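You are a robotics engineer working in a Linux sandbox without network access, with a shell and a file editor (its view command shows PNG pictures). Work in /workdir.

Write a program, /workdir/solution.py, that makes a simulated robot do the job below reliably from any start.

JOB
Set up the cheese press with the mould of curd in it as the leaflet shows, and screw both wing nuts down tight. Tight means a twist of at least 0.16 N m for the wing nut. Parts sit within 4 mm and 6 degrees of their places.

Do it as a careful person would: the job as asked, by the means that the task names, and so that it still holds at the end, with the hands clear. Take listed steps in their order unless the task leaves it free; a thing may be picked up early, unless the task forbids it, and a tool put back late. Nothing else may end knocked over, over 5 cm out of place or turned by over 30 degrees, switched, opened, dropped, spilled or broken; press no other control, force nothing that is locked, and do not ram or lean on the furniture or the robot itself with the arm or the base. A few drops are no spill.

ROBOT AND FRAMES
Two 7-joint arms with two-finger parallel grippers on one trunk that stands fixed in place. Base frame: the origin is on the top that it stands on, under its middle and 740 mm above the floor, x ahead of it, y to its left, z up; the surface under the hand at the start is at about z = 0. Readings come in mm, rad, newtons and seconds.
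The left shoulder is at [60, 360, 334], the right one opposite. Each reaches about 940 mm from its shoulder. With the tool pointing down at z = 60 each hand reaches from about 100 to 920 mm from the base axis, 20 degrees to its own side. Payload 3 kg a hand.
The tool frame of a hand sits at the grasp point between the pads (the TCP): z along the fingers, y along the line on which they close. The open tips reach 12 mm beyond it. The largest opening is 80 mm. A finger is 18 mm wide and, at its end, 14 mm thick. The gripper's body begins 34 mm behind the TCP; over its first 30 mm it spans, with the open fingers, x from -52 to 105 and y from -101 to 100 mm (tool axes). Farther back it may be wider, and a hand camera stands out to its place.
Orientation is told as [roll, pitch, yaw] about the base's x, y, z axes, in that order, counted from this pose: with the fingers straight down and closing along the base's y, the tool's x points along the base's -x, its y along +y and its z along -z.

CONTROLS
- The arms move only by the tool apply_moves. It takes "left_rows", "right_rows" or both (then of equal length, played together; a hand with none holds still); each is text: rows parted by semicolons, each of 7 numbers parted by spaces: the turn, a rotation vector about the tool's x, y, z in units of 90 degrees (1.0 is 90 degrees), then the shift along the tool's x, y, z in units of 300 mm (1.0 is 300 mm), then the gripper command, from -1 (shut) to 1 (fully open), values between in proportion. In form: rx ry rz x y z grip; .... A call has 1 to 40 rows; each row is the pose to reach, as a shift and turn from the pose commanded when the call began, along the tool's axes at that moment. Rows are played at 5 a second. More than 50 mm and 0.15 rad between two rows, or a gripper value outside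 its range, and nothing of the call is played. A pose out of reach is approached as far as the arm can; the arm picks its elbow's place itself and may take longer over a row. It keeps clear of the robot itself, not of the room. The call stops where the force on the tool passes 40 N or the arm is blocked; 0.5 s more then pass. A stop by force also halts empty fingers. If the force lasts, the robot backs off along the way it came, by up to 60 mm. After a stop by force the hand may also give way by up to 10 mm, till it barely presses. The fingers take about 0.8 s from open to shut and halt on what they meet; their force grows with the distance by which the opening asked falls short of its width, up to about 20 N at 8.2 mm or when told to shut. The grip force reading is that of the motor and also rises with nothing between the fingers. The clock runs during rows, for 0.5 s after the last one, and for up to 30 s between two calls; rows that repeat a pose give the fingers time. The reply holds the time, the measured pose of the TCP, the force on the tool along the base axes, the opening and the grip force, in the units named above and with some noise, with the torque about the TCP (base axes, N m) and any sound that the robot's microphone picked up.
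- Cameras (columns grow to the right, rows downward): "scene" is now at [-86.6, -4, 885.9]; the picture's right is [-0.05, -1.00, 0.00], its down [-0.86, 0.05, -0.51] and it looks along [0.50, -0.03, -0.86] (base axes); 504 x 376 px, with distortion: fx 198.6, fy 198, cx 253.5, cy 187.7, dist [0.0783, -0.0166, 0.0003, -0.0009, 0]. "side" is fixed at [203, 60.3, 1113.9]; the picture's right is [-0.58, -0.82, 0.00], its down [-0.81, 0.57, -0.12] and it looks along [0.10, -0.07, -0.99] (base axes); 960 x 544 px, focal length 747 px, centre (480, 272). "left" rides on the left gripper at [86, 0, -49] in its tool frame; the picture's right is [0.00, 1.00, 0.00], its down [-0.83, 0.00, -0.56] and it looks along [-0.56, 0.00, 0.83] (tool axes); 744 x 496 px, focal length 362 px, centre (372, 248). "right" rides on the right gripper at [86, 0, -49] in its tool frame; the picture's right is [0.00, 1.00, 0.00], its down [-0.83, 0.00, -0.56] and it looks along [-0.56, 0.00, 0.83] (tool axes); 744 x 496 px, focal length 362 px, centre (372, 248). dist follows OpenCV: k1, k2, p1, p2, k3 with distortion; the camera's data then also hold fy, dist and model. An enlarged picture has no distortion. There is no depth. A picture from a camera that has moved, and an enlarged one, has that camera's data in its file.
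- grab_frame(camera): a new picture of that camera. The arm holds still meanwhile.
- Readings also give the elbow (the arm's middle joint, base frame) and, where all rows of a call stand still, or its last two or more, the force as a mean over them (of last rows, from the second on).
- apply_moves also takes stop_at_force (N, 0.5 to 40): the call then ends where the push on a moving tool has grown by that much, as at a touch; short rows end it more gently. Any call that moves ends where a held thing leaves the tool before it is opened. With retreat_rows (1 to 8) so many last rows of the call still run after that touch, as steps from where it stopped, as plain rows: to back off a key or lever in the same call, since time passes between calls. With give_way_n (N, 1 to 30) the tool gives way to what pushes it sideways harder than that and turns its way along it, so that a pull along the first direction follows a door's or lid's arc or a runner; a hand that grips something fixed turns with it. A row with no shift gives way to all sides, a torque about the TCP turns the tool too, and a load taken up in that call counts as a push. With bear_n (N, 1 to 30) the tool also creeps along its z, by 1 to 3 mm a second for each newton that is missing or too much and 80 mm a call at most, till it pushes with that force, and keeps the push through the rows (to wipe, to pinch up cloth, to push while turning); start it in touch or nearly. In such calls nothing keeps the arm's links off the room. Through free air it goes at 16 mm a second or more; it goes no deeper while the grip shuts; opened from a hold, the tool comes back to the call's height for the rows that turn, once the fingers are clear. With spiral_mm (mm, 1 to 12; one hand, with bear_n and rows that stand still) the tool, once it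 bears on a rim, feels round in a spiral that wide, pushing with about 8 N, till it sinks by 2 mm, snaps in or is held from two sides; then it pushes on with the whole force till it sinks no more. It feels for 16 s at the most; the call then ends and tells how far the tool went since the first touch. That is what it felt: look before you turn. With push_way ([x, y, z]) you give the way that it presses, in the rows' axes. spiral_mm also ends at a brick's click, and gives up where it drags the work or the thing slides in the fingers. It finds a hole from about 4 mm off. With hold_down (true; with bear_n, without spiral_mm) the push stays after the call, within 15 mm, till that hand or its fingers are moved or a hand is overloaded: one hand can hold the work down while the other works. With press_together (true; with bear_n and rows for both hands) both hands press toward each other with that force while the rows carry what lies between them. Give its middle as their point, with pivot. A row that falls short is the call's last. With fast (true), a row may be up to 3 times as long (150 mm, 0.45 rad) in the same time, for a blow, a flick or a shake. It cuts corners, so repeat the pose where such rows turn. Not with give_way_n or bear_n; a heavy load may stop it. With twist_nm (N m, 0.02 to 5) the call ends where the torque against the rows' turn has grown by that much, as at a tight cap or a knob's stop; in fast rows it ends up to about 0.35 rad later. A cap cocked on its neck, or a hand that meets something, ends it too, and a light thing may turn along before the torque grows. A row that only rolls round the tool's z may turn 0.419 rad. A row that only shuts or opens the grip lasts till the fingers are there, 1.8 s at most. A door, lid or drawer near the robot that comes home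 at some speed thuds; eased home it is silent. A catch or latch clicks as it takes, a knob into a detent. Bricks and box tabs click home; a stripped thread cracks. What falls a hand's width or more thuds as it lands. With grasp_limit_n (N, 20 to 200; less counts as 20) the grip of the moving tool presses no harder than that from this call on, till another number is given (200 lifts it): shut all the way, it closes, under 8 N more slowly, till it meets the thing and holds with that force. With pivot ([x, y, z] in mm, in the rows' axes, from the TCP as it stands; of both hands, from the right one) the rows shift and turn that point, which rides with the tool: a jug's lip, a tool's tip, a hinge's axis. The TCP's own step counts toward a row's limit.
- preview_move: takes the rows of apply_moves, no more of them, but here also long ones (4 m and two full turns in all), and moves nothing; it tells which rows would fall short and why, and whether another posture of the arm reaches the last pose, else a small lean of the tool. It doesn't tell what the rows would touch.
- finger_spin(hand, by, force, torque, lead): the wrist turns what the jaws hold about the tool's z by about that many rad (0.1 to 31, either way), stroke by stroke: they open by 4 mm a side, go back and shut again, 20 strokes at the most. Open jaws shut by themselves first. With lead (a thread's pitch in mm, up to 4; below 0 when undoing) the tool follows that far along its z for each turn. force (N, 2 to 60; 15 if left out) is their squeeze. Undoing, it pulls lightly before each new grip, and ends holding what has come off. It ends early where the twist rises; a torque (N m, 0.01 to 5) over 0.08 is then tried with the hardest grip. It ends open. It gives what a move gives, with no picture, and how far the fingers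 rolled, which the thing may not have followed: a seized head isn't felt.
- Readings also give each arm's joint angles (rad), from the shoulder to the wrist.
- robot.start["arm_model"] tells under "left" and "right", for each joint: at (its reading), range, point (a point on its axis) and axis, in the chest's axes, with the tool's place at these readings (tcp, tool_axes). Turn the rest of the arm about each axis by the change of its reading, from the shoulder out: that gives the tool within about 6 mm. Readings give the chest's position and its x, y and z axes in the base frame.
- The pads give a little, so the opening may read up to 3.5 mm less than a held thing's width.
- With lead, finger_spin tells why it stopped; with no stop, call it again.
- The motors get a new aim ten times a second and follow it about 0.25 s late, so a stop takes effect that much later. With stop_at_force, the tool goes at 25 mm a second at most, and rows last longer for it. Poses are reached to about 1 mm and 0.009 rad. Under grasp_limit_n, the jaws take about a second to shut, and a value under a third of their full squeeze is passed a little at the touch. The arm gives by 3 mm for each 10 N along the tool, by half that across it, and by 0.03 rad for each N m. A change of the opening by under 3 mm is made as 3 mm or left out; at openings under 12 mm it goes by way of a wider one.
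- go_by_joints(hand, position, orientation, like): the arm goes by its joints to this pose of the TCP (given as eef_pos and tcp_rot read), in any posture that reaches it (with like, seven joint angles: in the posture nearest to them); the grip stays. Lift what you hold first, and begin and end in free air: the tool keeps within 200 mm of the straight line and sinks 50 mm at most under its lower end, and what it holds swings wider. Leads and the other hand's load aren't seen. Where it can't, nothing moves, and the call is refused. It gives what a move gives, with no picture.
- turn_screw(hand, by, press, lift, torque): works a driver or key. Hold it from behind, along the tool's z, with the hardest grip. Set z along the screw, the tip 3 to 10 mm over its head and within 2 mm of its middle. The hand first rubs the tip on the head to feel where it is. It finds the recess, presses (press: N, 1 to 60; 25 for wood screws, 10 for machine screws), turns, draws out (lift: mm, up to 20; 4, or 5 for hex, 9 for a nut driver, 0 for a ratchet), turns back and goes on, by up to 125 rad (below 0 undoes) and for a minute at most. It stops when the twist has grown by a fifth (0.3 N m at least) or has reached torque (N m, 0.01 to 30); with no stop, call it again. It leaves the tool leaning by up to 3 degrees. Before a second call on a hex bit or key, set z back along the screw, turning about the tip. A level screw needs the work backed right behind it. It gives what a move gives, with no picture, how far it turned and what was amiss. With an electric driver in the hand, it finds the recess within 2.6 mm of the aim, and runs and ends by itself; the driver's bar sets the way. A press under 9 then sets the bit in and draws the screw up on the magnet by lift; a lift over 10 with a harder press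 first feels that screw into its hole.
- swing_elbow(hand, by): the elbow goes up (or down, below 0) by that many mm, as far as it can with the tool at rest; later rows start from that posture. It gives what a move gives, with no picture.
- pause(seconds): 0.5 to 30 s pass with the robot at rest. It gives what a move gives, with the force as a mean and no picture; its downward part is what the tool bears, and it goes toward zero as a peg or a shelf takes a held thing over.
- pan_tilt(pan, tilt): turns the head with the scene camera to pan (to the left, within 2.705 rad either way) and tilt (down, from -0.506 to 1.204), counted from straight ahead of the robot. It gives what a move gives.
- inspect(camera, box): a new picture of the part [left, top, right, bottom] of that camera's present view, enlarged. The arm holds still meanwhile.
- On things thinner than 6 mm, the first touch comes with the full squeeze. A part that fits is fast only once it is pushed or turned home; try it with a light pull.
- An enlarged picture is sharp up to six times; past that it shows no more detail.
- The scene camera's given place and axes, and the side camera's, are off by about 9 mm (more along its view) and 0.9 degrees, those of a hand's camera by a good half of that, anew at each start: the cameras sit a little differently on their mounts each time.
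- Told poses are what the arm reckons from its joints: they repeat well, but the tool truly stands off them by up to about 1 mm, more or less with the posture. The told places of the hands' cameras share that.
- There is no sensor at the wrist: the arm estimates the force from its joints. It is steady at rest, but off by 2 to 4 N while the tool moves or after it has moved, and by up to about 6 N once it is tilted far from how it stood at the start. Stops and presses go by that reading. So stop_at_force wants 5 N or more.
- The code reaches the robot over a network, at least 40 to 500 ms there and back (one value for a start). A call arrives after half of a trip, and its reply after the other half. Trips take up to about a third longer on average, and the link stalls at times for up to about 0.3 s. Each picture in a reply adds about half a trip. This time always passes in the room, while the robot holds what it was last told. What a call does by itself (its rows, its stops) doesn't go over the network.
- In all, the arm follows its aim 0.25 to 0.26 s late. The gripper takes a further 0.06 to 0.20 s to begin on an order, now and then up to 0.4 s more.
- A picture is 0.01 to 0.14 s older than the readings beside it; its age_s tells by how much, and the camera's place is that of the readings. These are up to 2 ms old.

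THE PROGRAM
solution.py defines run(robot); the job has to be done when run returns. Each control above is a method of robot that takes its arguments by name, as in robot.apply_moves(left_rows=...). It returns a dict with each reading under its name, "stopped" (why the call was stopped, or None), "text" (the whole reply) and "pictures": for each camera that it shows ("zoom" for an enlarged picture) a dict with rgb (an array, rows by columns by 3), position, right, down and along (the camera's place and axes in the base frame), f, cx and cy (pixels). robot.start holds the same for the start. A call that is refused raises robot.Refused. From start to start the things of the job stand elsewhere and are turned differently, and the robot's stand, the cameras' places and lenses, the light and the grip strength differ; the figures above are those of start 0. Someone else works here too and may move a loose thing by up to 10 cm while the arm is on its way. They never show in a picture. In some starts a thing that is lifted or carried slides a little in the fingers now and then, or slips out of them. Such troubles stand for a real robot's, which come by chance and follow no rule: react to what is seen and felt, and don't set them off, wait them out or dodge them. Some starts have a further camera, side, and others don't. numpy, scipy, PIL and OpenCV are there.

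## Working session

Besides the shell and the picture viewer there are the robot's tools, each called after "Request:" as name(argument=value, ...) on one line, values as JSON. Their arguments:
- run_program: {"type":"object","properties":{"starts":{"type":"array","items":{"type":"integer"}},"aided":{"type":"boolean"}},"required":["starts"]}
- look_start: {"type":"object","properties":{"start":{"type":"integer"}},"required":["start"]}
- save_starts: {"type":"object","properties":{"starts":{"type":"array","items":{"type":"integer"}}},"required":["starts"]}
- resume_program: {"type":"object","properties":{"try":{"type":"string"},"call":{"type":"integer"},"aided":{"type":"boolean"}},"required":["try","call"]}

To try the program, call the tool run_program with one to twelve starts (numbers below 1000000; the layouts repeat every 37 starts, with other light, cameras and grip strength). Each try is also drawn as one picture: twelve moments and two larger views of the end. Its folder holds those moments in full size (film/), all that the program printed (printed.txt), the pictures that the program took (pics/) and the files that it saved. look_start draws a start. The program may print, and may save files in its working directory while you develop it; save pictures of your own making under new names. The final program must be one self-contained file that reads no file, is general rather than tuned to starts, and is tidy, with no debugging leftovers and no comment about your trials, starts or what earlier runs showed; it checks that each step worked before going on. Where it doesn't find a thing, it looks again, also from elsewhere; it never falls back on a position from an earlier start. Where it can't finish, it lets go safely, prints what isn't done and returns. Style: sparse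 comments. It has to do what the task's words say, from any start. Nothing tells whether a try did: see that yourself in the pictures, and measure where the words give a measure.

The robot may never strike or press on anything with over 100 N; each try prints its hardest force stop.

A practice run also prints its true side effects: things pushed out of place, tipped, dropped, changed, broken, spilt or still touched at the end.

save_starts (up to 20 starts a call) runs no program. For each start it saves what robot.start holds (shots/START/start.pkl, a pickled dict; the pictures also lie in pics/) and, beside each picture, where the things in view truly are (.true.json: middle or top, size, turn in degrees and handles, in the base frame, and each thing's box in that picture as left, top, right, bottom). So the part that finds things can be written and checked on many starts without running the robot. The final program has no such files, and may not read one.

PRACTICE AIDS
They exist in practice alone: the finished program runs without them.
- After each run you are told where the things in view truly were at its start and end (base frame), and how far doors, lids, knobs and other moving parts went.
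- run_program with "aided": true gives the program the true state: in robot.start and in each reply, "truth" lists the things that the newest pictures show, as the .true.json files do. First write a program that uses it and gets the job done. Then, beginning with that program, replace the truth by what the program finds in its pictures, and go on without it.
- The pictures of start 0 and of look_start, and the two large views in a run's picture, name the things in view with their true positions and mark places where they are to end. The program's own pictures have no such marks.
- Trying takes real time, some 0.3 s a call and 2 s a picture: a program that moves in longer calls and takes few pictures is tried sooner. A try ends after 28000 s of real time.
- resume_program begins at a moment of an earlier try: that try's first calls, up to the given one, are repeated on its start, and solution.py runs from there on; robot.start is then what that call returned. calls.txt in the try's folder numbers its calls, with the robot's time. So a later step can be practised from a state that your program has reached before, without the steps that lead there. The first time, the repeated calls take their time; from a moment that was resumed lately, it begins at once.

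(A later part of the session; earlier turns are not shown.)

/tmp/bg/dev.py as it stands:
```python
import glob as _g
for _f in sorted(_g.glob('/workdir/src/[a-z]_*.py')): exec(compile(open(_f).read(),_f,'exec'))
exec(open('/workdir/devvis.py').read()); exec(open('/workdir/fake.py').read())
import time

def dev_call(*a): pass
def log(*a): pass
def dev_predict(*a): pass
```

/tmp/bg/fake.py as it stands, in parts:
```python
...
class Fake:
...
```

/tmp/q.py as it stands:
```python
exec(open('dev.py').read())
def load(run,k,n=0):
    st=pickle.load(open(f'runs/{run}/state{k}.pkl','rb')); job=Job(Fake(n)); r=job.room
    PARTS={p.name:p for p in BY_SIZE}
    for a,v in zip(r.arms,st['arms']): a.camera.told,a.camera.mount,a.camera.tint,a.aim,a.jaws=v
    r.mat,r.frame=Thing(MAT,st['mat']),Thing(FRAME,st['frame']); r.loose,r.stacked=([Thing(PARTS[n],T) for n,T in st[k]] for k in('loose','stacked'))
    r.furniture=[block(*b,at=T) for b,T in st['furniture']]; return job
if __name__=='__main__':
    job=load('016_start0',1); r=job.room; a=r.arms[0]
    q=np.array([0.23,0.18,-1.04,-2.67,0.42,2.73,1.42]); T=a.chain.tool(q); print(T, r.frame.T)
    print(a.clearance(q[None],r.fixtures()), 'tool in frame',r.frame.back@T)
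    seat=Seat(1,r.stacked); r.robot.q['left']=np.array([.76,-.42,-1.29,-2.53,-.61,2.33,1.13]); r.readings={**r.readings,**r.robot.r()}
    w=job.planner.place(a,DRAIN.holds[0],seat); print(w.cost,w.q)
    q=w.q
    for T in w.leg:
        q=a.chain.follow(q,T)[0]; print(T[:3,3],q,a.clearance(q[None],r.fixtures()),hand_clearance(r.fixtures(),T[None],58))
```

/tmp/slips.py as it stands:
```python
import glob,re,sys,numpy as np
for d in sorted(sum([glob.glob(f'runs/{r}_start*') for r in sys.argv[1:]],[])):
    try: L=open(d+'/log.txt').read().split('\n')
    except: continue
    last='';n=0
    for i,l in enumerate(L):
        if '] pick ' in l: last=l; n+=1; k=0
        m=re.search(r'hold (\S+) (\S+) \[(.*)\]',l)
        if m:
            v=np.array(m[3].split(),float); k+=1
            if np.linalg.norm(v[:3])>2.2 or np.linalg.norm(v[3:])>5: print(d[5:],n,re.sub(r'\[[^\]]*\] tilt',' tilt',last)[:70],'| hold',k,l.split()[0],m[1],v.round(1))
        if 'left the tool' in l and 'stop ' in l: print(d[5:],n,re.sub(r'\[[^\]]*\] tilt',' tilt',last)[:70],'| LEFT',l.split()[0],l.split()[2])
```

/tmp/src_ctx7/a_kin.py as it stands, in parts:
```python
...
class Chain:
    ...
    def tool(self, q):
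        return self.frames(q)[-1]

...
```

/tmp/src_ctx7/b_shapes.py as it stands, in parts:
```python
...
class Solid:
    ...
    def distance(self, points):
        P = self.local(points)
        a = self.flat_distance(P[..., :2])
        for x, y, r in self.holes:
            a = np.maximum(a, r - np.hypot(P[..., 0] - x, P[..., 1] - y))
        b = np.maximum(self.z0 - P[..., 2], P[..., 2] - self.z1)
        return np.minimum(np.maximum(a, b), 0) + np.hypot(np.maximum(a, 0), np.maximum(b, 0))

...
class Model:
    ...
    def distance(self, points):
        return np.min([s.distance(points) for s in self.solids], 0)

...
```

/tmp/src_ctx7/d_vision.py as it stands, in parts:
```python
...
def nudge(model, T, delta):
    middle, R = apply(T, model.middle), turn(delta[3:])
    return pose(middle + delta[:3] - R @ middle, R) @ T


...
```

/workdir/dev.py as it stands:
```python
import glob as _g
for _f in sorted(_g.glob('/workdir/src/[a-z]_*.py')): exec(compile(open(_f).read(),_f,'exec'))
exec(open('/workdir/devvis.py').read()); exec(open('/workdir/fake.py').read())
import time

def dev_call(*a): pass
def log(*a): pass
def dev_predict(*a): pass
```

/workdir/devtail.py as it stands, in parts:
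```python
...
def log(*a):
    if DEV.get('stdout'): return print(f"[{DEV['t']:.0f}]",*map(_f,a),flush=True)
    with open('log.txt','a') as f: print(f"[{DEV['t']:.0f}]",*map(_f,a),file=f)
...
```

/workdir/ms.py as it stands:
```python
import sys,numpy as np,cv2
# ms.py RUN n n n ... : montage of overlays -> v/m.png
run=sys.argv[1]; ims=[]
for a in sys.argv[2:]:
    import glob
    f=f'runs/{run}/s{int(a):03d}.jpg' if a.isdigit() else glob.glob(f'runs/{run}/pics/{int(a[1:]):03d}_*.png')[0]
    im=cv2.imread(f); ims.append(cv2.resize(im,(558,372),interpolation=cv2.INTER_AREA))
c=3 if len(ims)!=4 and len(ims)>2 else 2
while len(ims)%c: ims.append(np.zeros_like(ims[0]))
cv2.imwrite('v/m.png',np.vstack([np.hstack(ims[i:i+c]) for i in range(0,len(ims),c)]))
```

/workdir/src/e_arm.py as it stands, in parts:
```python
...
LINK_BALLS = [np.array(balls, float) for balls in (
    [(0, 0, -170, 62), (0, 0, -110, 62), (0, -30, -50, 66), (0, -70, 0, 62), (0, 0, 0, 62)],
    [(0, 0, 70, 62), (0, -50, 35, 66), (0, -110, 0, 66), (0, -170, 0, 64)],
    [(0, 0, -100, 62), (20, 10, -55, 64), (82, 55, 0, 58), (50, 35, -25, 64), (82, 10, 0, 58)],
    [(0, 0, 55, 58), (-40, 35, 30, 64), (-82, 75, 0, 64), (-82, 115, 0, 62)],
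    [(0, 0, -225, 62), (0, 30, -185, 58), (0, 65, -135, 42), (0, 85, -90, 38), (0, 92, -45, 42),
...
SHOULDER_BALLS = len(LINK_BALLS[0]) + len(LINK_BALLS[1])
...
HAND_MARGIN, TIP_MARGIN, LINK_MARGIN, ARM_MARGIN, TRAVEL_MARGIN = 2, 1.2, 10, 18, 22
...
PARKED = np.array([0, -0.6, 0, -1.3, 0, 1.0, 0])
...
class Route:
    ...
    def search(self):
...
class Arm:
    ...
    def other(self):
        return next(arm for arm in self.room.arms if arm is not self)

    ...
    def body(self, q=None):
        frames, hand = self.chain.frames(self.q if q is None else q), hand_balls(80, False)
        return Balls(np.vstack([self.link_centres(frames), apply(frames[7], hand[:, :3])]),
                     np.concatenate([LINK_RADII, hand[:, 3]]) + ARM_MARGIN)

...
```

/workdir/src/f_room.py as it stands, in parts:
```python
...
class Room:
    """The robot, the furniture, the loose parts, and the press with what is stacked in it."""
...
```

View /workdir/v/m.png

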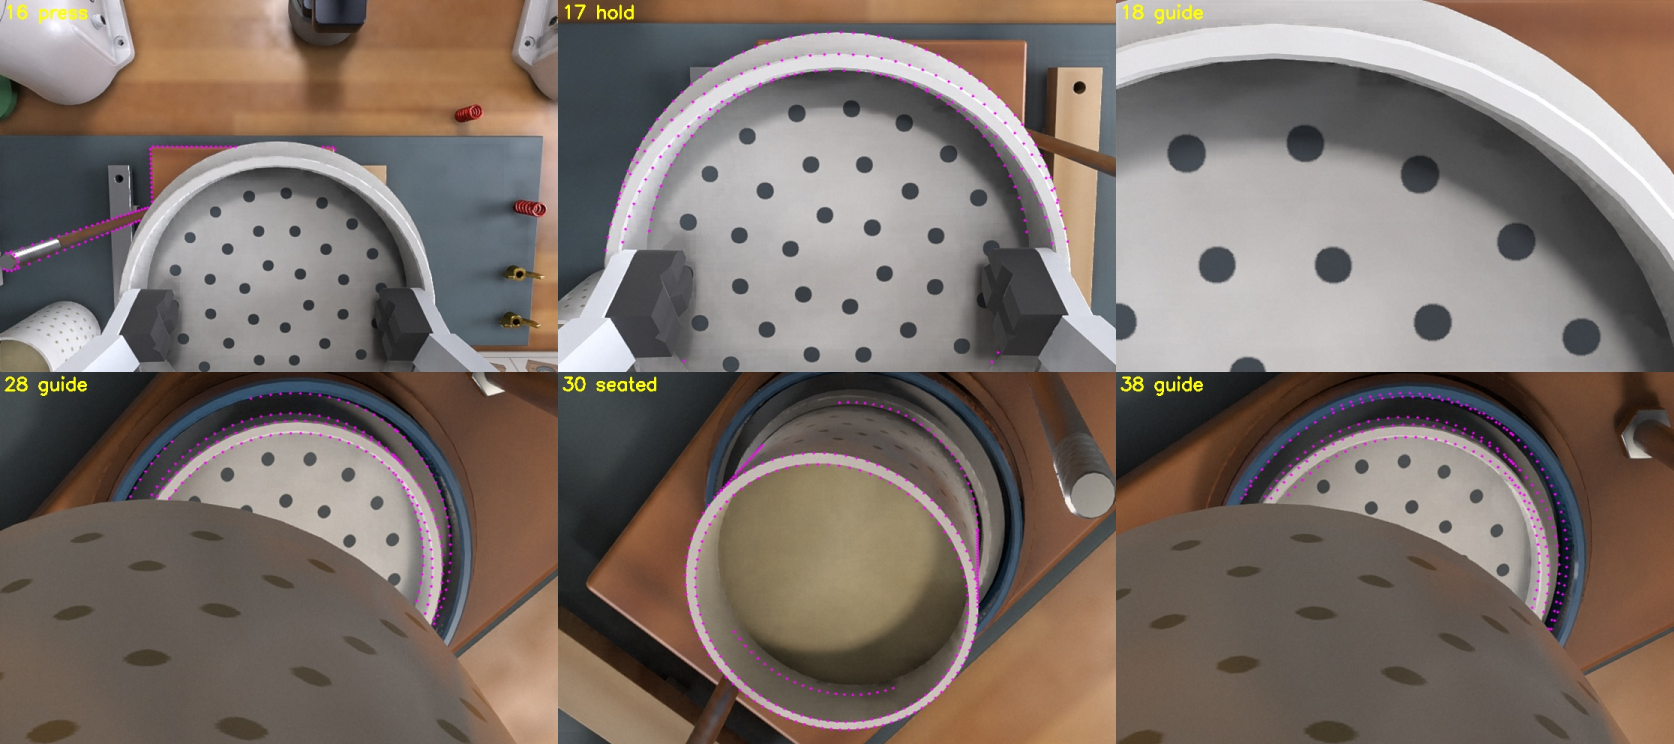

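```bash
cd /workdir && for s in 120 125 126 127; do echo "# $s"; grep -B3 -A1 -E "TEXT|fell short" runs/043_start$s/log.txt | grep -v posture | sed 's/right hand out of reach, approached as far as the arm can//; s/left hand out of reach, approached as far as the arm can//' | cut -c1-200 | head -34; done
```

```text
# 120
[568]   route right 3 1.40 direct 1.30
[571]   refused right [ 0.42  0.34  0.64 -2.14  0.16  2.07  1.09] [ 0.48  0.7   0.89 -2.06 -0.13  2.2   1.04] [ 0.  -0.6  0.  -1.3 -0.   1.   0. ]
[574]   TEXT [": row 11 (row 11: the arm would meet the robot's body; short by 4.0 mm and 0.017 rad)"]
[574]   route right 2 0.40 direct 0.30
[575]   refused right [ 0.53  0.56  0.84 -2.06  0.02  2.14  0.96] [ 0.48  0.7   0.89 -2.06 -0.13  2.2   1.04] [ 0.  -0.6  0.  -1.3 -0.   1.   0. ]
[577]   TEXT [": row 8 (row 8: the arm would meet the robot's body; short by 4.0 mm and 0.0 rad)"]
[577]   refused right [ 0.56  0.61  0.81 -2.06 -0.01  2.18  0.97] [ 0.48  0.7   0.89 -2.06 -0.13  2.2   1.04] [ 0.  -0.6 -0.  -1.3 -0.   1.   0. ]
[578]   TEXT [": row 3 (row 3: the arm would meet the robot's body; short by 4.0 mm and 0.0 rad)"]
[578]   refused right [ 0.56  0.61  0.81 -2.06 -0.01  2.18  0.97] [ 0.48  0.7   0.89 -2.06 -0.13  2.2   1.04] [ 0.  -0.6 -0.  -1.3 -0.   1.   0. ]
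[580]   TEXT [": row 3 (row 3: the arm would meet the robot's body; short by 4.0 mm and 0.0 rad)"]
[580] SETBACK the right arm doesn't get to where it should
--
[947]   s157 locate 0.79/68 0.78
[951]   s158 locate 0.67/86 0.66
[955]   drift left [-0.73  1.11 -0.73 -1.42  0.18  2.43 -1.76] -> [-0.76  1.18 -0.71 -1.38  0.19  2.46 -1.74] got [-1.56  1.04  0.4  -1.32 -1.11  2.16 -1.16]
[955]   TEXT [": row 8 (row 8: the arm would meet the robot's body; short by 4.0 mm and 0.0 rad)"]
[955] SETBACK the left arm stopped: it fell short
[959]   refused left [-1.59  0.89  0.44 -1.43 -1.03  2.14 -1.2 ] [-1.21  0.96 -0.09 -1.35 -0.51  2.14 -1.33] [ 0.  -0.6 -0.  -1.3  0.   1.   0. ]
--
[969]   s161 locate 0.69/86 0.68
[973]   s162 locate 0.62/85 0.61
[974]   drift left [-0.87  1.1  -0.57 -1.25 -0.02  2.21 -1.42] -> [-0.89  1.17 -0.56 -1.21 -0.01  2.24 -1.41] got [-0.87  1.1  -0.57 -1.25 -0.02  2.21 -1.42]
[974]   TEXT [": row 2 (row 2: the arm would meet the robot's body; short by 4.0 mm and 0.0 rad)"]
[974] SETBACK the left arm stopped: it fell short
[978]   route left 2 0.40 direct 0.40
--
[984]   s165 locate 0.80/67 0.78
[988]   s166 locate 0.67/86 0.66
[990]   drift left [-0.9   1.21 -0.62 -1.03  0.1   1.95 -1.26] -> [-0.92  1.28 -0.61 -0.98  0.11  1.98 -1.24] got [-0.91  1.22 -0.62 -1.02  0.1   1.96 -1.25]
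[990]   TEXT [": row 3 (row 3: the arm would meet the robot's body; short by 4.0 mm and 0.0 rad)"]
[990] SETBACK the left arm stopped: it fell short
[993]   route left 2 1.00 direct 0.90
# 125
[1017]   s131 locate 0.83/85 0.80
[1020] pick washer left [ 313.88 -321.56   24.47] tilt 0.00 pitch 0.00
[1022] opening 25.20 24
[1024] SETBACK the left arm stopped: it fell short
[1028]   stop apply_moves the force on the tool changed by as much as was as [-0.5  0.4 -0.7]
# 126
[637]   s100 locate 0.50/298 0.42
[639]   s101 locate 0.55/285 0.45
[643]   drift right [ 0.55  0.98  0.88 -1.75 -0.62  2.62 -0.68] -> [ 0.61  1.06  0.82 -1.69 -0.65  2.66 -0.67] got [ 0.56  1.    0.87 -1.74 -0.62  2.63 -0.68]
[643]   TEXT [": row 3 (row 3: the arm would meet the robot's body; short by 6.0 mm and 0.0 rad)"]
[643] SETBACK the right arm stopped: it fell short
[644]   route right 2 1.00 direct 0.90
# 127
[675]   s98 locate 0.56/310 0.50
[679]   s99 locate 0.53/283 0.47
[681]   drift right [ 1.02  1.19  0.46 -1.06  0.4   2.16  1.34] -> [ 1.04  1.28  0.44 -0.99  0.39  2.19  1.32] got [ 1.02  1.19  0.45 -1.06  0.4   2.17  1.34]
[681]   TEXT [": row 2 (row 2: the arm would meet the robot's body; short by 4.0 mm and 0.017 rad)"]
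[681] SETBACK the right arm stopped: it fell short
--
[962] pick wing nut left [484.25 446.01  21.45] tilt 90.00 pitch -80.00
[964] opening 30.20 49.50
[966] SETBACK the fingers missed the wing nut
[969] SETBACK the left arm stopped: it fell short
[987]   s160 locate 0.04/100 0.02
--
[1018] pick wing nut left [498.2  450.43  20.44] tilt 90.00 pitch -90.00
[1021] opening 18.00 49.50
[1023] SETBACK the fingers missed the wing nut
[1025] SETBACK the left arm stopped: it fell short
[1041]   s166 locate 0.10/94 0.08
```

```bash
cd /workdir && awk '/=== STEP 11/{f=1} /=== STEP 12/{f=0} f' runs/043_start125/log.txt | grep -v posture | cut -c1-170 | head -24;  awk '$2>1016 && $2<1034' runs/043_start125/calls.txt | tr '\n' ';'; cat > /tmp/b1.py <<'E'
exec(open('dev.py').read())
r=Room(Fake(0))
Q=[('right',[0.56,0.61,0.81,-2.06,-0.01,2.18,0.97]),('right',[0.48,0.7,0.89,-2.06,-0.13,2.2,1.04]),('left',[-0.87,1.1,-0.57,-1.25,-0.02,2.21,-1.42]),('left',[-0.91,1.22,-0.62,-1.02,0.1,1.96,-1.25]),('left',[-1.56,1.04,0.4,-1.32,-1.11,2.16,-1.16]),('right',[0.56,1.,0.87,-1.74,-0.62,2.63,-0.68]),('right',[1.02,1.19,0.45,-1.06,0.4,2.17,1.34]),
('left',[0.01,-0.38,0.02,-1.66,0.92,1.87,-0.65]),('left',[0.25,0.09,-0.04,-2.56,1.02,2.9,-0.75])]
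for s,q in Q:
    a=r.arms[s=='right']; q=np.array(q); b=a.body(q); rad=b.radii-ARM_MARGIN
    out=[]
    for o in r.stand+[a.other.body(PARKED)]:
        d=(o.distance(b.centres)-rad)[SHOULDER_BALLS-2:]; k=d.argmin()+SHOULDER_BALLS-2; out.append(f"{d.min():.0f}@{k}{b.centres[k].round()}" if d.min()<70 else '-')
    print(s,a.chain.tool(q)[:3,3].round(),out)
print(np.cumsum([len(x) for x in LINK_BALLS]))
E
python3 /tmp/b1.py
```

```text
[991] === STEP 11 washer
[1006]   s128 locate 0.80/87 0.76
[1009]   s129 locate 0.85/85 0.83
[1012]   s130 locate 0.81/86 0.76
[1017]   s131 locate 0.83/85 0.80
[1020] pick washer left [ 313.88 -321.56   24.47] tilt 0.00 pitch 0.00
[1022] opening 25.20 24
[1024] SETBACK the left arm stopped: it fell short
[1028]   stop apply_moves the force on the tool changed by as much as was as [-0.5  0.4 -0.7]
[1040]   route right 4 2.00 direct 2.00
[1047]   s132 press 0.35/199 [ 0.68  0.57  0.   -0.    0.    0.8 ]
[1051]   s133 seated 0.15/83 0.06 [ 0.14  2.9  -3.45 -2.07 -0.45 -0.  ]
[1051] SETBACK the washer isn't at its seat
[1102] listed [('washer', [315.0, -315.0, 23.0]), ('washer', [262.0, -320.0, 23.0]), ('wing nut', [421.0, 429.0, 24.0]), ('wing nut', [477.0, 446.0, 21.0])]
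[1122]   s134 locate 0.71/86 0.49
[1124]   s135 locate 0.72/86 0.37
[1127]   s136 locate 0.76/87 0.62
[1132]   s137 locate 0.76/85 0.53
[1135] pick washer left [ 315.01 -314.29   24.87] tilt 0.00 pitch 0.00
[1138] opening 22.40 24
[1142]   s138 hold 0.71/68 0.71 [-0.09 -1.47 -0.02  0.08 -0.07  0.  ]
[1148]   s139 press 0.41/401 [-1.47  0.47 -0.   -0.    0.   -0.21]
[1152]   s140 hold 0.59/68 0.59 [ 0.04  0.03 -0.07 -0.03 -0.05 -0.  ]
[1152]   s141 guide 0.42/313 [-0.16 -0.79  0.34  0.   -0.   -0.  ]
579 1016.7 s apply_moves;580 1017.1 s inspect;581 1020.0 s apply_moves;582 1021.3 s apply_moves;583 1022.3 s apply_moves;584 1024.3 s apply_moves;585 1025.6 s apply_moves;586 1028.5 s apply_moves;587 1029.7 s apply_moves;588 1030.7 s apply_moves;589 1031.7 s apply_moves;590 1033.9 s go_by_joints;right [121. 167. 118.] ['-', '13@41[116. 253. 164.]', '-', '17@41[116. 253. 164.]']
right [121. 166. 105.] ['-', '14@41[115. 253. 152.]', '-', '18@41[115. 253. 152.]']
left [ 221. -370.   67.] ['-', '-', '9@61[ 172. -383.  160.]', '13@61[ 172. -383.  160.]']
left [ 213. -371.   63.] ['-', '-', '-2@61[ 163. -370.  156.]', '2@61[ 163. -370.  156.]']
left [ 211. -372.   42.] ['-51@11[ 45.  38. 410.]', '-', '9@61[ 169. -396.  136.]', '-16@21[ 160. -267.  336.]']
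right [189. 334.  98.] ['-', '1@77[153. 305.  95.]', '-', '22@52[170. 346. 157.]']
right [180. 413.  66.] ['50@11[151. -50. 405.]', '-9@81[161. 370.  64.]', '-', '12@61[154. 424. 168.]']
left [528. 513. 788.] ['-', '-', '-', '-']
left [542. 431. 155.] ['-', '-', '-', '-']
[ 5  9 14 18 25 29]
```

View /workdir/runs/043_start120/film.png

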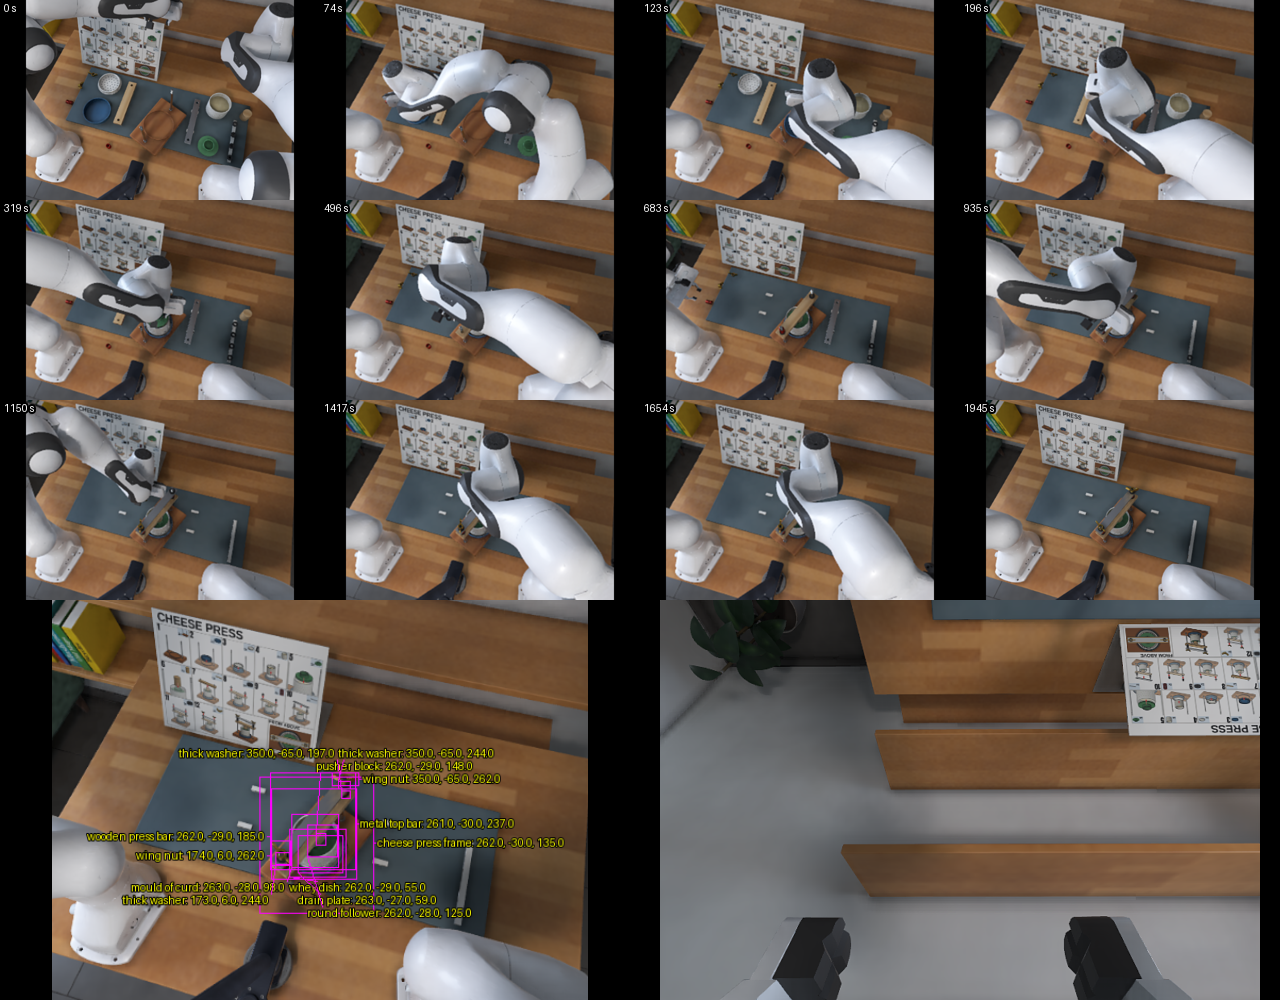

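```bash
cd /workdir
python3 - <<'E'
import glob,re,numpy as np,collections
S=collections.defaultdict(list)
for f in glob.glob('runs/04[03]_start*/log.txt'):
    if 'start122' in f: continue
    part=None
    for l in open(f):
        if '=== STEP' in l: part=' '.join(l.split()[4:])
        m=re.search(r's\d+ (locate|search) (\S+)/(\d+) (\S+)',l)
        if m: S[part,m[1]].append(float(m[4]))
        m=re.search(r's\d+ (seated|nut) (\S+)/(\d+) (\S+)',l)
        if m: S[part,m[1]].append(float(m[4]))
        m=re.search(r's\d+ (hold|press|guide) (\S+)/(\d+)',l)
        if m: S[part,m[1]].append(float(m[2]))
for k in sorted(S,key=lambda k:(k[1],k[0])): v=np.sort(S[k]); print(k,len(v),v[:6],np.median(v))
E
```

```text
('drain plate', 'guide') 17 [0. 0. 0. 0. 0. 0.] 0.55
('follower', 'guide') 11 [0.46 0.49 0.52 0.52 0.53 0.53] 0.53
('metal bar', 'guide') 7 [0.46 0.46 0.48 0.49 0.51 0.52] 0.49
('mould', 'guide') 13 [0.3  0.58 0.59 0.61 0.62 0.63] 0.64
('pusher', 'guide') 10 [0.42 0.45 0.45 0.48 0.5  0.51] 0.505
('spring', 'guide') 17 [0.47 0.47 0.48 0.52 0.52 0.52] 0.61
('washer', 'guide') 32 [0.35 0.42 0.42 0.47 0.47 0.48] 0.57
('whey dish', 'guide') 12 [0.43 0.45 0.46 0.46 0.48 0.49] 0.49
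('wing nut', 'guide') 13 [0.43 0.43 0.45 0.47 0.49 0.53] 0.53
('wooden bar', 'guide') 10 [0.48 0.5  0.51 0.52 0.54 0.56] 0.55
('drain plate', 'hold') 52 [0.47 0.47 0.47 0.48 0.48 0.48] 0.55
('follower', 'hold') 35 [0.48 0.49 0.51 0.52 0.52 0.54] 0.59
('metal bar', 'hold') 28 [0.48 0.6  0.61 0.61 0.62 0.62] 0.685
('mould', 'hold') 39 [0.38 0.39 0.4  0.41 0.41 0.41] 0.45
('pusher', 'hold') 32 [0.62 0.63 0.72 0.72 0.76 0.76] 0.835
('spring', 'hold') 70 [0.37 0.38 0.38 0.39 0.39 0.39] 0.51
('washer', 'hold') 132 [0.46 0.51 0.51 0.55 0.58 0.58] 0.79
('whey dish', 'hold') 38 [0.44 0.45 0.46 0.46 0.47 0.5 ] 0.55
('wing nut', 'hold') 56 [0.47 0.51 0.51 0.51 0.51 0.52] 0.56
('wooden bar', 'hold') 42 [0.69 0.73 0.73 0.74 0.74 0.75] 0.83
('drain plate', 'locate') 72 [0.02 0.19 0.32 0.34 0.36 0.36] 0.45
('follower', 'locate') 48 [0.47 0.51 0.55 0.55 0.55 0.56] 0.6
('metal bar', 'locate') 32 [0.26 0.32 0.33 0.34 0.35 0.35] 0.4
('mould', 'locate') 56 [0.02 0.4  0.41 0.42 0.42 0.42] 0.46499999999999997
('pusher', 'locate') 53 [0.23 0.28 0.36 0.42 0.42 0.42] 0.67
('spring', 'locate') 98 [0.19 0.25 0.25 0.26 0.27 0.28] 0.44
('washer', 'locate') 148 [0.37 0.48 0.49 0.53 0.59 0.6 ] 0.7
('whey dish', 'locate') 48 [0.37 0.38 0.38 0.38 0.45 0.45] 0.55
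('wing nut', 'locate') 128 [0.02 0.08 0.08 0.1  0.11 0.18] 0.56
('wooden bar', 'locate') 40 [0.61 0.65 0.65 0.66 0.66 0.66] 0.72
('wing nut', 'nut') 19 [0.39 0.41 0.45 0.46 0.48 0.49] 0.52
('drain plate', 'press') 17 [0.49 0.57 0.58 0.58 0.59 0.6 ] 0.61
('follower', 'press') 11 [0.51 0.53 0.54 0.56 0.57 0.58] 0.58
('metal bar', 'press') 7 [0.43 0.43 0.45 0.46 0.5  0.52] 0.46
('mould', 'press') 13 [0.44 0.46 0.47 0.5  0.55 0.58] 0.61
('pusher', 'press') 14 [0.52 0.54 0.55 0.55 0.56 0.56] 0.565
('spring', 'press') 18 [0.39 0.42 0.44 0.45 0.46 0.49] 0.55
('washer', 'press') 35 [0.35 0.35 0.39 0.41 0.42 0.44] 0.53
('whey dish', 'press') 12 [0.55 0.58 0.59 0.6  0.61 0.61] 0.615
('wing nut', 'press') 34 [0.36 0.37 0.37 0.37 0.38 0.38] 0.48
('wooden bar', 'press') 11 [0.34 0.46 0.5  0.5  0.52 0.55] 0.55
('drain plate', 'search') 3 [0.24 0.35 0.47] 0.35
('follower', 'search') 1 [0.67] 0.67
('metal bar', 'search') 4 [0.32 0.32 0.35 0.45] 0.33499999999999996
('mould', 'search') 1 [0.49] 0.49
('pusher', 'search') 2 [0.28 0.77] 0.525
('spring', 'search') 34 [0.24 0.25 0.29 0.3  0.33 0.35] 0.45999999999999996
('wing nut', 'search') 11 [0.25 0.31 0.31 0.41 0.46 0.47] 0.47
('drain plate', 'seated') 11 [0.44 0.5  0.5  0.52 0.52 0.53] 0.53
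('follower', 'seated') 11 [0.43 0.47 0.5  0.51 0.51 0.51] 0.51
('metal bar', 'seated') 7 [0.37 0.39 0.41 0.44 0.47 0.49] 0.44
('mould', 'seated') 13 [0.39 0.49 0.49 0.49 0.5  0.51] 0.52
('pusher', 'seated') 14 [0.05 0.06 0.06 0.08 0.52 0.64] 0.7
('spring', 'seated') 18 [0.03 0.3  0.34 0.36 0.36 0.37] 0.38
('washer', 'seated') 33 [0.06 0.38 0.43 0.44 0.46 0.47] 0.56
('whey dish', 'seated') 12 [0.5  0.59 0.61 0.62 0.63 0.64] 0.645
('wing nut', 'seated') 15 [0.03 0.04 0.37 0.38 0.47 0.48] 0.51
('wooden bar', 'seated') 10 [0.16 0.25 0.63 0.65 0.67 0.69] 0.6799999999999999
```

```bash
cd /workdir && cat /tmp/exp_foot.py | head -50; cat runs/042_start*/printed.txt | head -40; cat /tmp/cov.py; cat /tmp/d.py
```

```text
import re
def run(robot):
    room=Room(robot); room.draw_back(); arm=room.arms[0]
    room.furniture=[block(190,900,-900,330,-50,275),block(240,900,-900,900,0,50),block(470,900,-900,900,0,400),block(650,900,-900,900,0,1100),block(-400,1000,-1200,1200,-50,35)]
    room.park(arm.other); c=np.array([60,360,0.])
    for az in (0.68,1.2):
      u=heading(az)
      for pitch,z in ((45,75),(58,80),(70,95),(90,110),(-50,100)):
        for op in (34,) if pitch!=58 else (34,70):
          R=turn(EZ*(az+(PI if pitch<0 else 0)))@turn(EY*np.radians(pitch))@DOWN
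          T=pose(c+u*165+EZ*z,R); q,_=arm.chain.postures(T,.05,.11)
          if not len(q): print(az,pitch,'noik'); continue
          g=arm.clearance(q,room.obstacles(arm),arm.riders()); q=q[g>3]
          if not len(q): print(az,pitch,'blocked',g.max()); continue
          q=q[np.argmin(arm.strain(q,25)-2*np.minimum(arm.chain.slack(q),.4))]
          try: arm.grip(op); room.travel(arm,q)
          except Setback as e: print(az,pitch,e); continue
          for dz in (0,30-z):
            steps=[moved(arm.T,EZ*dz/2),moved(arm.T,EZ*dz)]+[moved(arm.T,EZ*dz-u*2.5*i) for i in range(1,39)]; rows=[]
            for S in steps:
                D=inv(arm.T)@S; rows.append(' '.join(f'{v:.5f}' for v in [*rotvec(D[:3,:3])/(PI/2),*D[:3,3]/300,op/40-1]))
            t=robot.preview_move(left_rows=';'.join(rows))['text']; m=re.search(r'\(row (\d+): ([^;]*); short by ([\d.]+) mm',t)
            if not m: print(az,pitch,op,z+dz,'free'); continue
            S=steps[int(m.group(1))-1]; rad=norm((S[:3,3]-c)[:2])+float(m.group(3))
            print(az,pitch,op,'z',z+dz,'radial',round(rad),m.group(2)[-22:],'mine',hand_clearance(room.stand,moved(S,u*float(m.group(3)))[None],op).round(1))
0.68 45 34 z 75 radial 119  meet the robot's body mine [-17.9]
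0.68 45 34 z 30 radial 130  meet the robot's body mine [-6.9]
0.68 58 34 z 80 radial 111  meet the robot's body mine [-4.5]
0.68 58 34 z 30 radial 109  meet the robot's body mine [-6.9]
0.68 58 70 z 80 radial 108  meet the robot's body mine [-5.1]
0.68 58 70 z 30 radial 105  meet the robot's body mine [-7.7]
0.68 70 34 z 95 radial 111  meet the robot's body mine [1.1]
0.68 70 34 z 30 radial 111  meet the robot's body mine [-4.3]
0.68 90 blocked 1.9895196601282805e-13
0.68 -50 blocked -4.947893738261627
1.2 45 34 z 75 radial 119  meet the robot's body mine [-17.9]
1.2 45 34 z 30 radial 125  meet the robot's body mine [-11.4]
1.2 58 34 z 80 radial 107  meet the robot's body mine [-5.9]
1.2 58 34 z 30 radial 105  meet the robot's body mine [-10.7]
1.2 58 70 z 80 radial 104  meet the robot's body mine [-9.6]
1.2 58 70 z 30 radial 101  meet the robot's body mine [-12.2]
1.2 70 34 z 95 radial 108  meet the robot's body mine [-2.9]
1.2 70 34 z 30 radial 108  meet the robot's body mine [-7.5]
solution.py:2333: UserWarning: Gimbal lock detected. Setting third angle to zero since it is not possible to uniquely determine all angles.
  try: arm.grip(op); room.travel(arm,q)
1.2 90 34 z 110 radial 105  meet the robot's body mine [-3.7]
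1.2 90 34 z 30 radial 105  meet the robot's body mine [-8.2]
1.2 -50 34 z 100 radial 109  meet the robot's body mine [-2.6]
1.2 -50 34 z 30 radial 105  meet the robot's body mine [-10.8]
# pick coverage for dropped parts:  cov.py PART SEED N
import sys
__name__='x'
exec(open('/workdir/p_offline.py').read()); exec(open('/workdir/q.py').read().split('from mont import mont')[1])
part={'spring':SPRING,'nut':NUT,'pusher':PUSHER,'washer':WASHER}[sys.argv[1]]; rng=np.random.default_rng(int(sys.argv[2])); bad=[]; n=0
step=[s[0] for s in STEPS].index(part)
def case():
    while True:
        L=int(rng.integers(37)); r=world(L)
        if r is None: continue
        for k in range(step): r.stacked.append(Thing(STEPS[k][0],Seat(k,r.stacked).T))
        want=[s[0] for s in STEPS[step:]]; r.loose=[t for t in r.loose if t.model in want]
        own=[t for t in r.loose if t.model is part]
        if not own: continue
        t0=own[rng.integers(len(own))]; r.loose.remove(t0)
        p=t0.middle+np.r_[rng.normal(size=2)*35,0]; R=turn(EZ*rng.uniform(0,7))@part.rests[rng.choice([0,2,3,4,5] if part is NUT else [len(part.rests)-1])]
        th=Thing(part,set_down(part,R,p[None],r.mat)[0]); pts=th.corners()
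        if np.ptp(ground(r.mat,pts))>0 or clearance(r.things()+r.furniture[1:2]+r.furniture[3:],pts[None],0)[0]<0 or norm(p[:2]-(60,360))<90 or norm(p[:2]-(60,-360))<90 or norm(p[:2])<70: continue
        r.loose.append(th); return L,r,th
if len(sys.argv)>3:
  for i in range(int(sys.argv[3])):
    L,r,th=case(); P=Planner(r); ok=False
    for g in part.holds:
        for a in sorted(r.arms,key=lambda a:norm(a.chain.shoulder-th.middle)):
            if P.pick(a,g,th,th).arm: ok=True; break
        if ok: break
    if not ok: m=apply(r.mat.back,th.middle); print(i,'L',L,th.middle.round(),'mat',m[:2].round(),'foot',norm(th.middle[:2]-(60,360)).round(),'z',th.T[:3,2].round(2),flush=True); bad.append(i)
  print(sys.argv[1],len(bad),'of',sys.argv[3])
src=open('/tmp/p.py').read().split("if __name__")[0]; exec(src)
def stage(n,k):
    r=world(n)
    for i in range(k):
        s=Seat(i,r.stacked); c=[t for t in r.loose if t.model is s.part]
        if c: r.loose.remove(c[0])
        r.stacked.append(Thing(s.part,s.T))
    return r,Planner(r),Seat(k,r.stacked)
if __name__=='__main__':
  for n,k in ((4,4),(5,4),(2,5),(5,10),(7,10)):
    r,P,seat=stage(n,k); th=[t for t in r.loose if t.model is seat.part][0]
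    print(n,seat.part.name,th.middle,th.T[:3,2],'frame',r.frame.T[:3,3],r.frame.T[:3,0])
    for g in seat.part.holds:
        print('  ',pitch(g),[(a.side[0],round(P.pick(a,g,th).cost,1),round(P.place(a,g,seat,th).cost,1),round(P.put_down(a,g,[UPRIGHT],th).cost,1)) for a in r.arms])
```

```bash
cd /workdir && awk '/=== STEP 5/{f=1} /=== STEP 6/{f=0} f' runs/043_start127/log.txt | grep -v posture | cut -c1-150 | tail -14; grep -H "seated 0.[0-3].* 0.25 " runs/04[03]*/log.txt; grep -v posture runs/043_start124/log.txt | grep -A12 "pick drain" | cut -c1-120; python3 ms.py 043_start127 59 60 61 && cp v/m.png v/m1.png && python3 ms.py 043_start124 17 18 19 && python3 -c "
import cv2,numpy as np
cv2.imwrite('v/m.png',np.vstack([cv2.imread('v/m1.png'),cv2.imread('v/m.png')]))"
```

```text
[442]   s55 hold 0.88/45 0.88 [0.25 0.2  0.06 0.08 0.01 0.09]
[442]   route left 3 2.60 direct 1.50
[449]   s56 press 0.59/98 [ 0.75  0.25 -0.   -0.   -0.   -0.04]
[458]   s57 hold 0.81/45 0.81 [ 0.04 -0.09  0.12 -0.13 -0.06 -0.15]
[458]   s58 guide 0.51/256 [-0.68  0.17 -0.    0.   -0.    0.09]
[461]   s59 hold 0.86/45 0.86 [-0.01  0.01  0.09 -0.08  0.   -0.03]
[466] entry 0 [0. 0. 0.] -13.65 False
[466]   s60 hold 0.76/45 0.76 [-0.03 -0.04  0.09  0.07  0.12  0.04]
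[468]   stop apply_moves the force on the tool changed by as much as was as [-0.4  1.3  0.9]
[470]   stop apply_moves the force on the tool changed by as much as was as [-0.8  1.2  0.4]
[471]   stop apply_moves the force on the tool changed by as much as was as [-0.1  2.2  0.1]
[472]   stop apply_moves the force on the tool changed by as much as was as [-0.1  1.5 -0.2]
[472] height wooden bar 50.56 entry 81.50 drop 0.00
[480]   s61 seated 0.19/169 0.16 [ 5.86 -0.74  2.21  0.07  0.06 -0.12]
runs/040_start78/log.txt:[612]   s70 seated 0.29/384 0.25 [-0.09 -4.02  1.49 -6.95 -1.32  0.27]
[160] pick drain plate right [462.3  175.54  23.86] tilt 0.00 pitch 0.00
[166] opening 73.10 73.60
[170]   s15 hold 0.48/209 0.48 [-0.12 -0.72 -0.25 -0.04  0.23 -0.  ]
[170]   route right 3 2.00 direct 1.90
[176]   s16 press 0.49/222 [-2.8  -1.8   0.   -0.   -0.    0.08]
[180]   s17 hold 0.52/208 0.52 [ 0.03 -0.09 -0.21  0.18 -0.21  0.  ]
[180]   s18 guide 0.53/808 [-0.38 -0.11  0.27  0.    0.    0.  ]
[192]   s19 hold 0.47/208 0.47 [ 0.03  0.   -0.01  0.    0.01  0.  ]
[195]   stop apply_moves the force on the tool changed by as much as was as [ 0.9 -2.3  2. ]
[195] entry 0 [0. 0. 0.] -1.34 True
[195]   s20 hold 0.50/209 0.50 [0.03 0.01 0.   0.03 0.34 0.  ]
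[200]   stop apply_moves the force on the tool changed by as much as was as [-0.1  0.3  1.1]
[200] entry 1 [0.86 1.35 0.  ] -0.34 True
```

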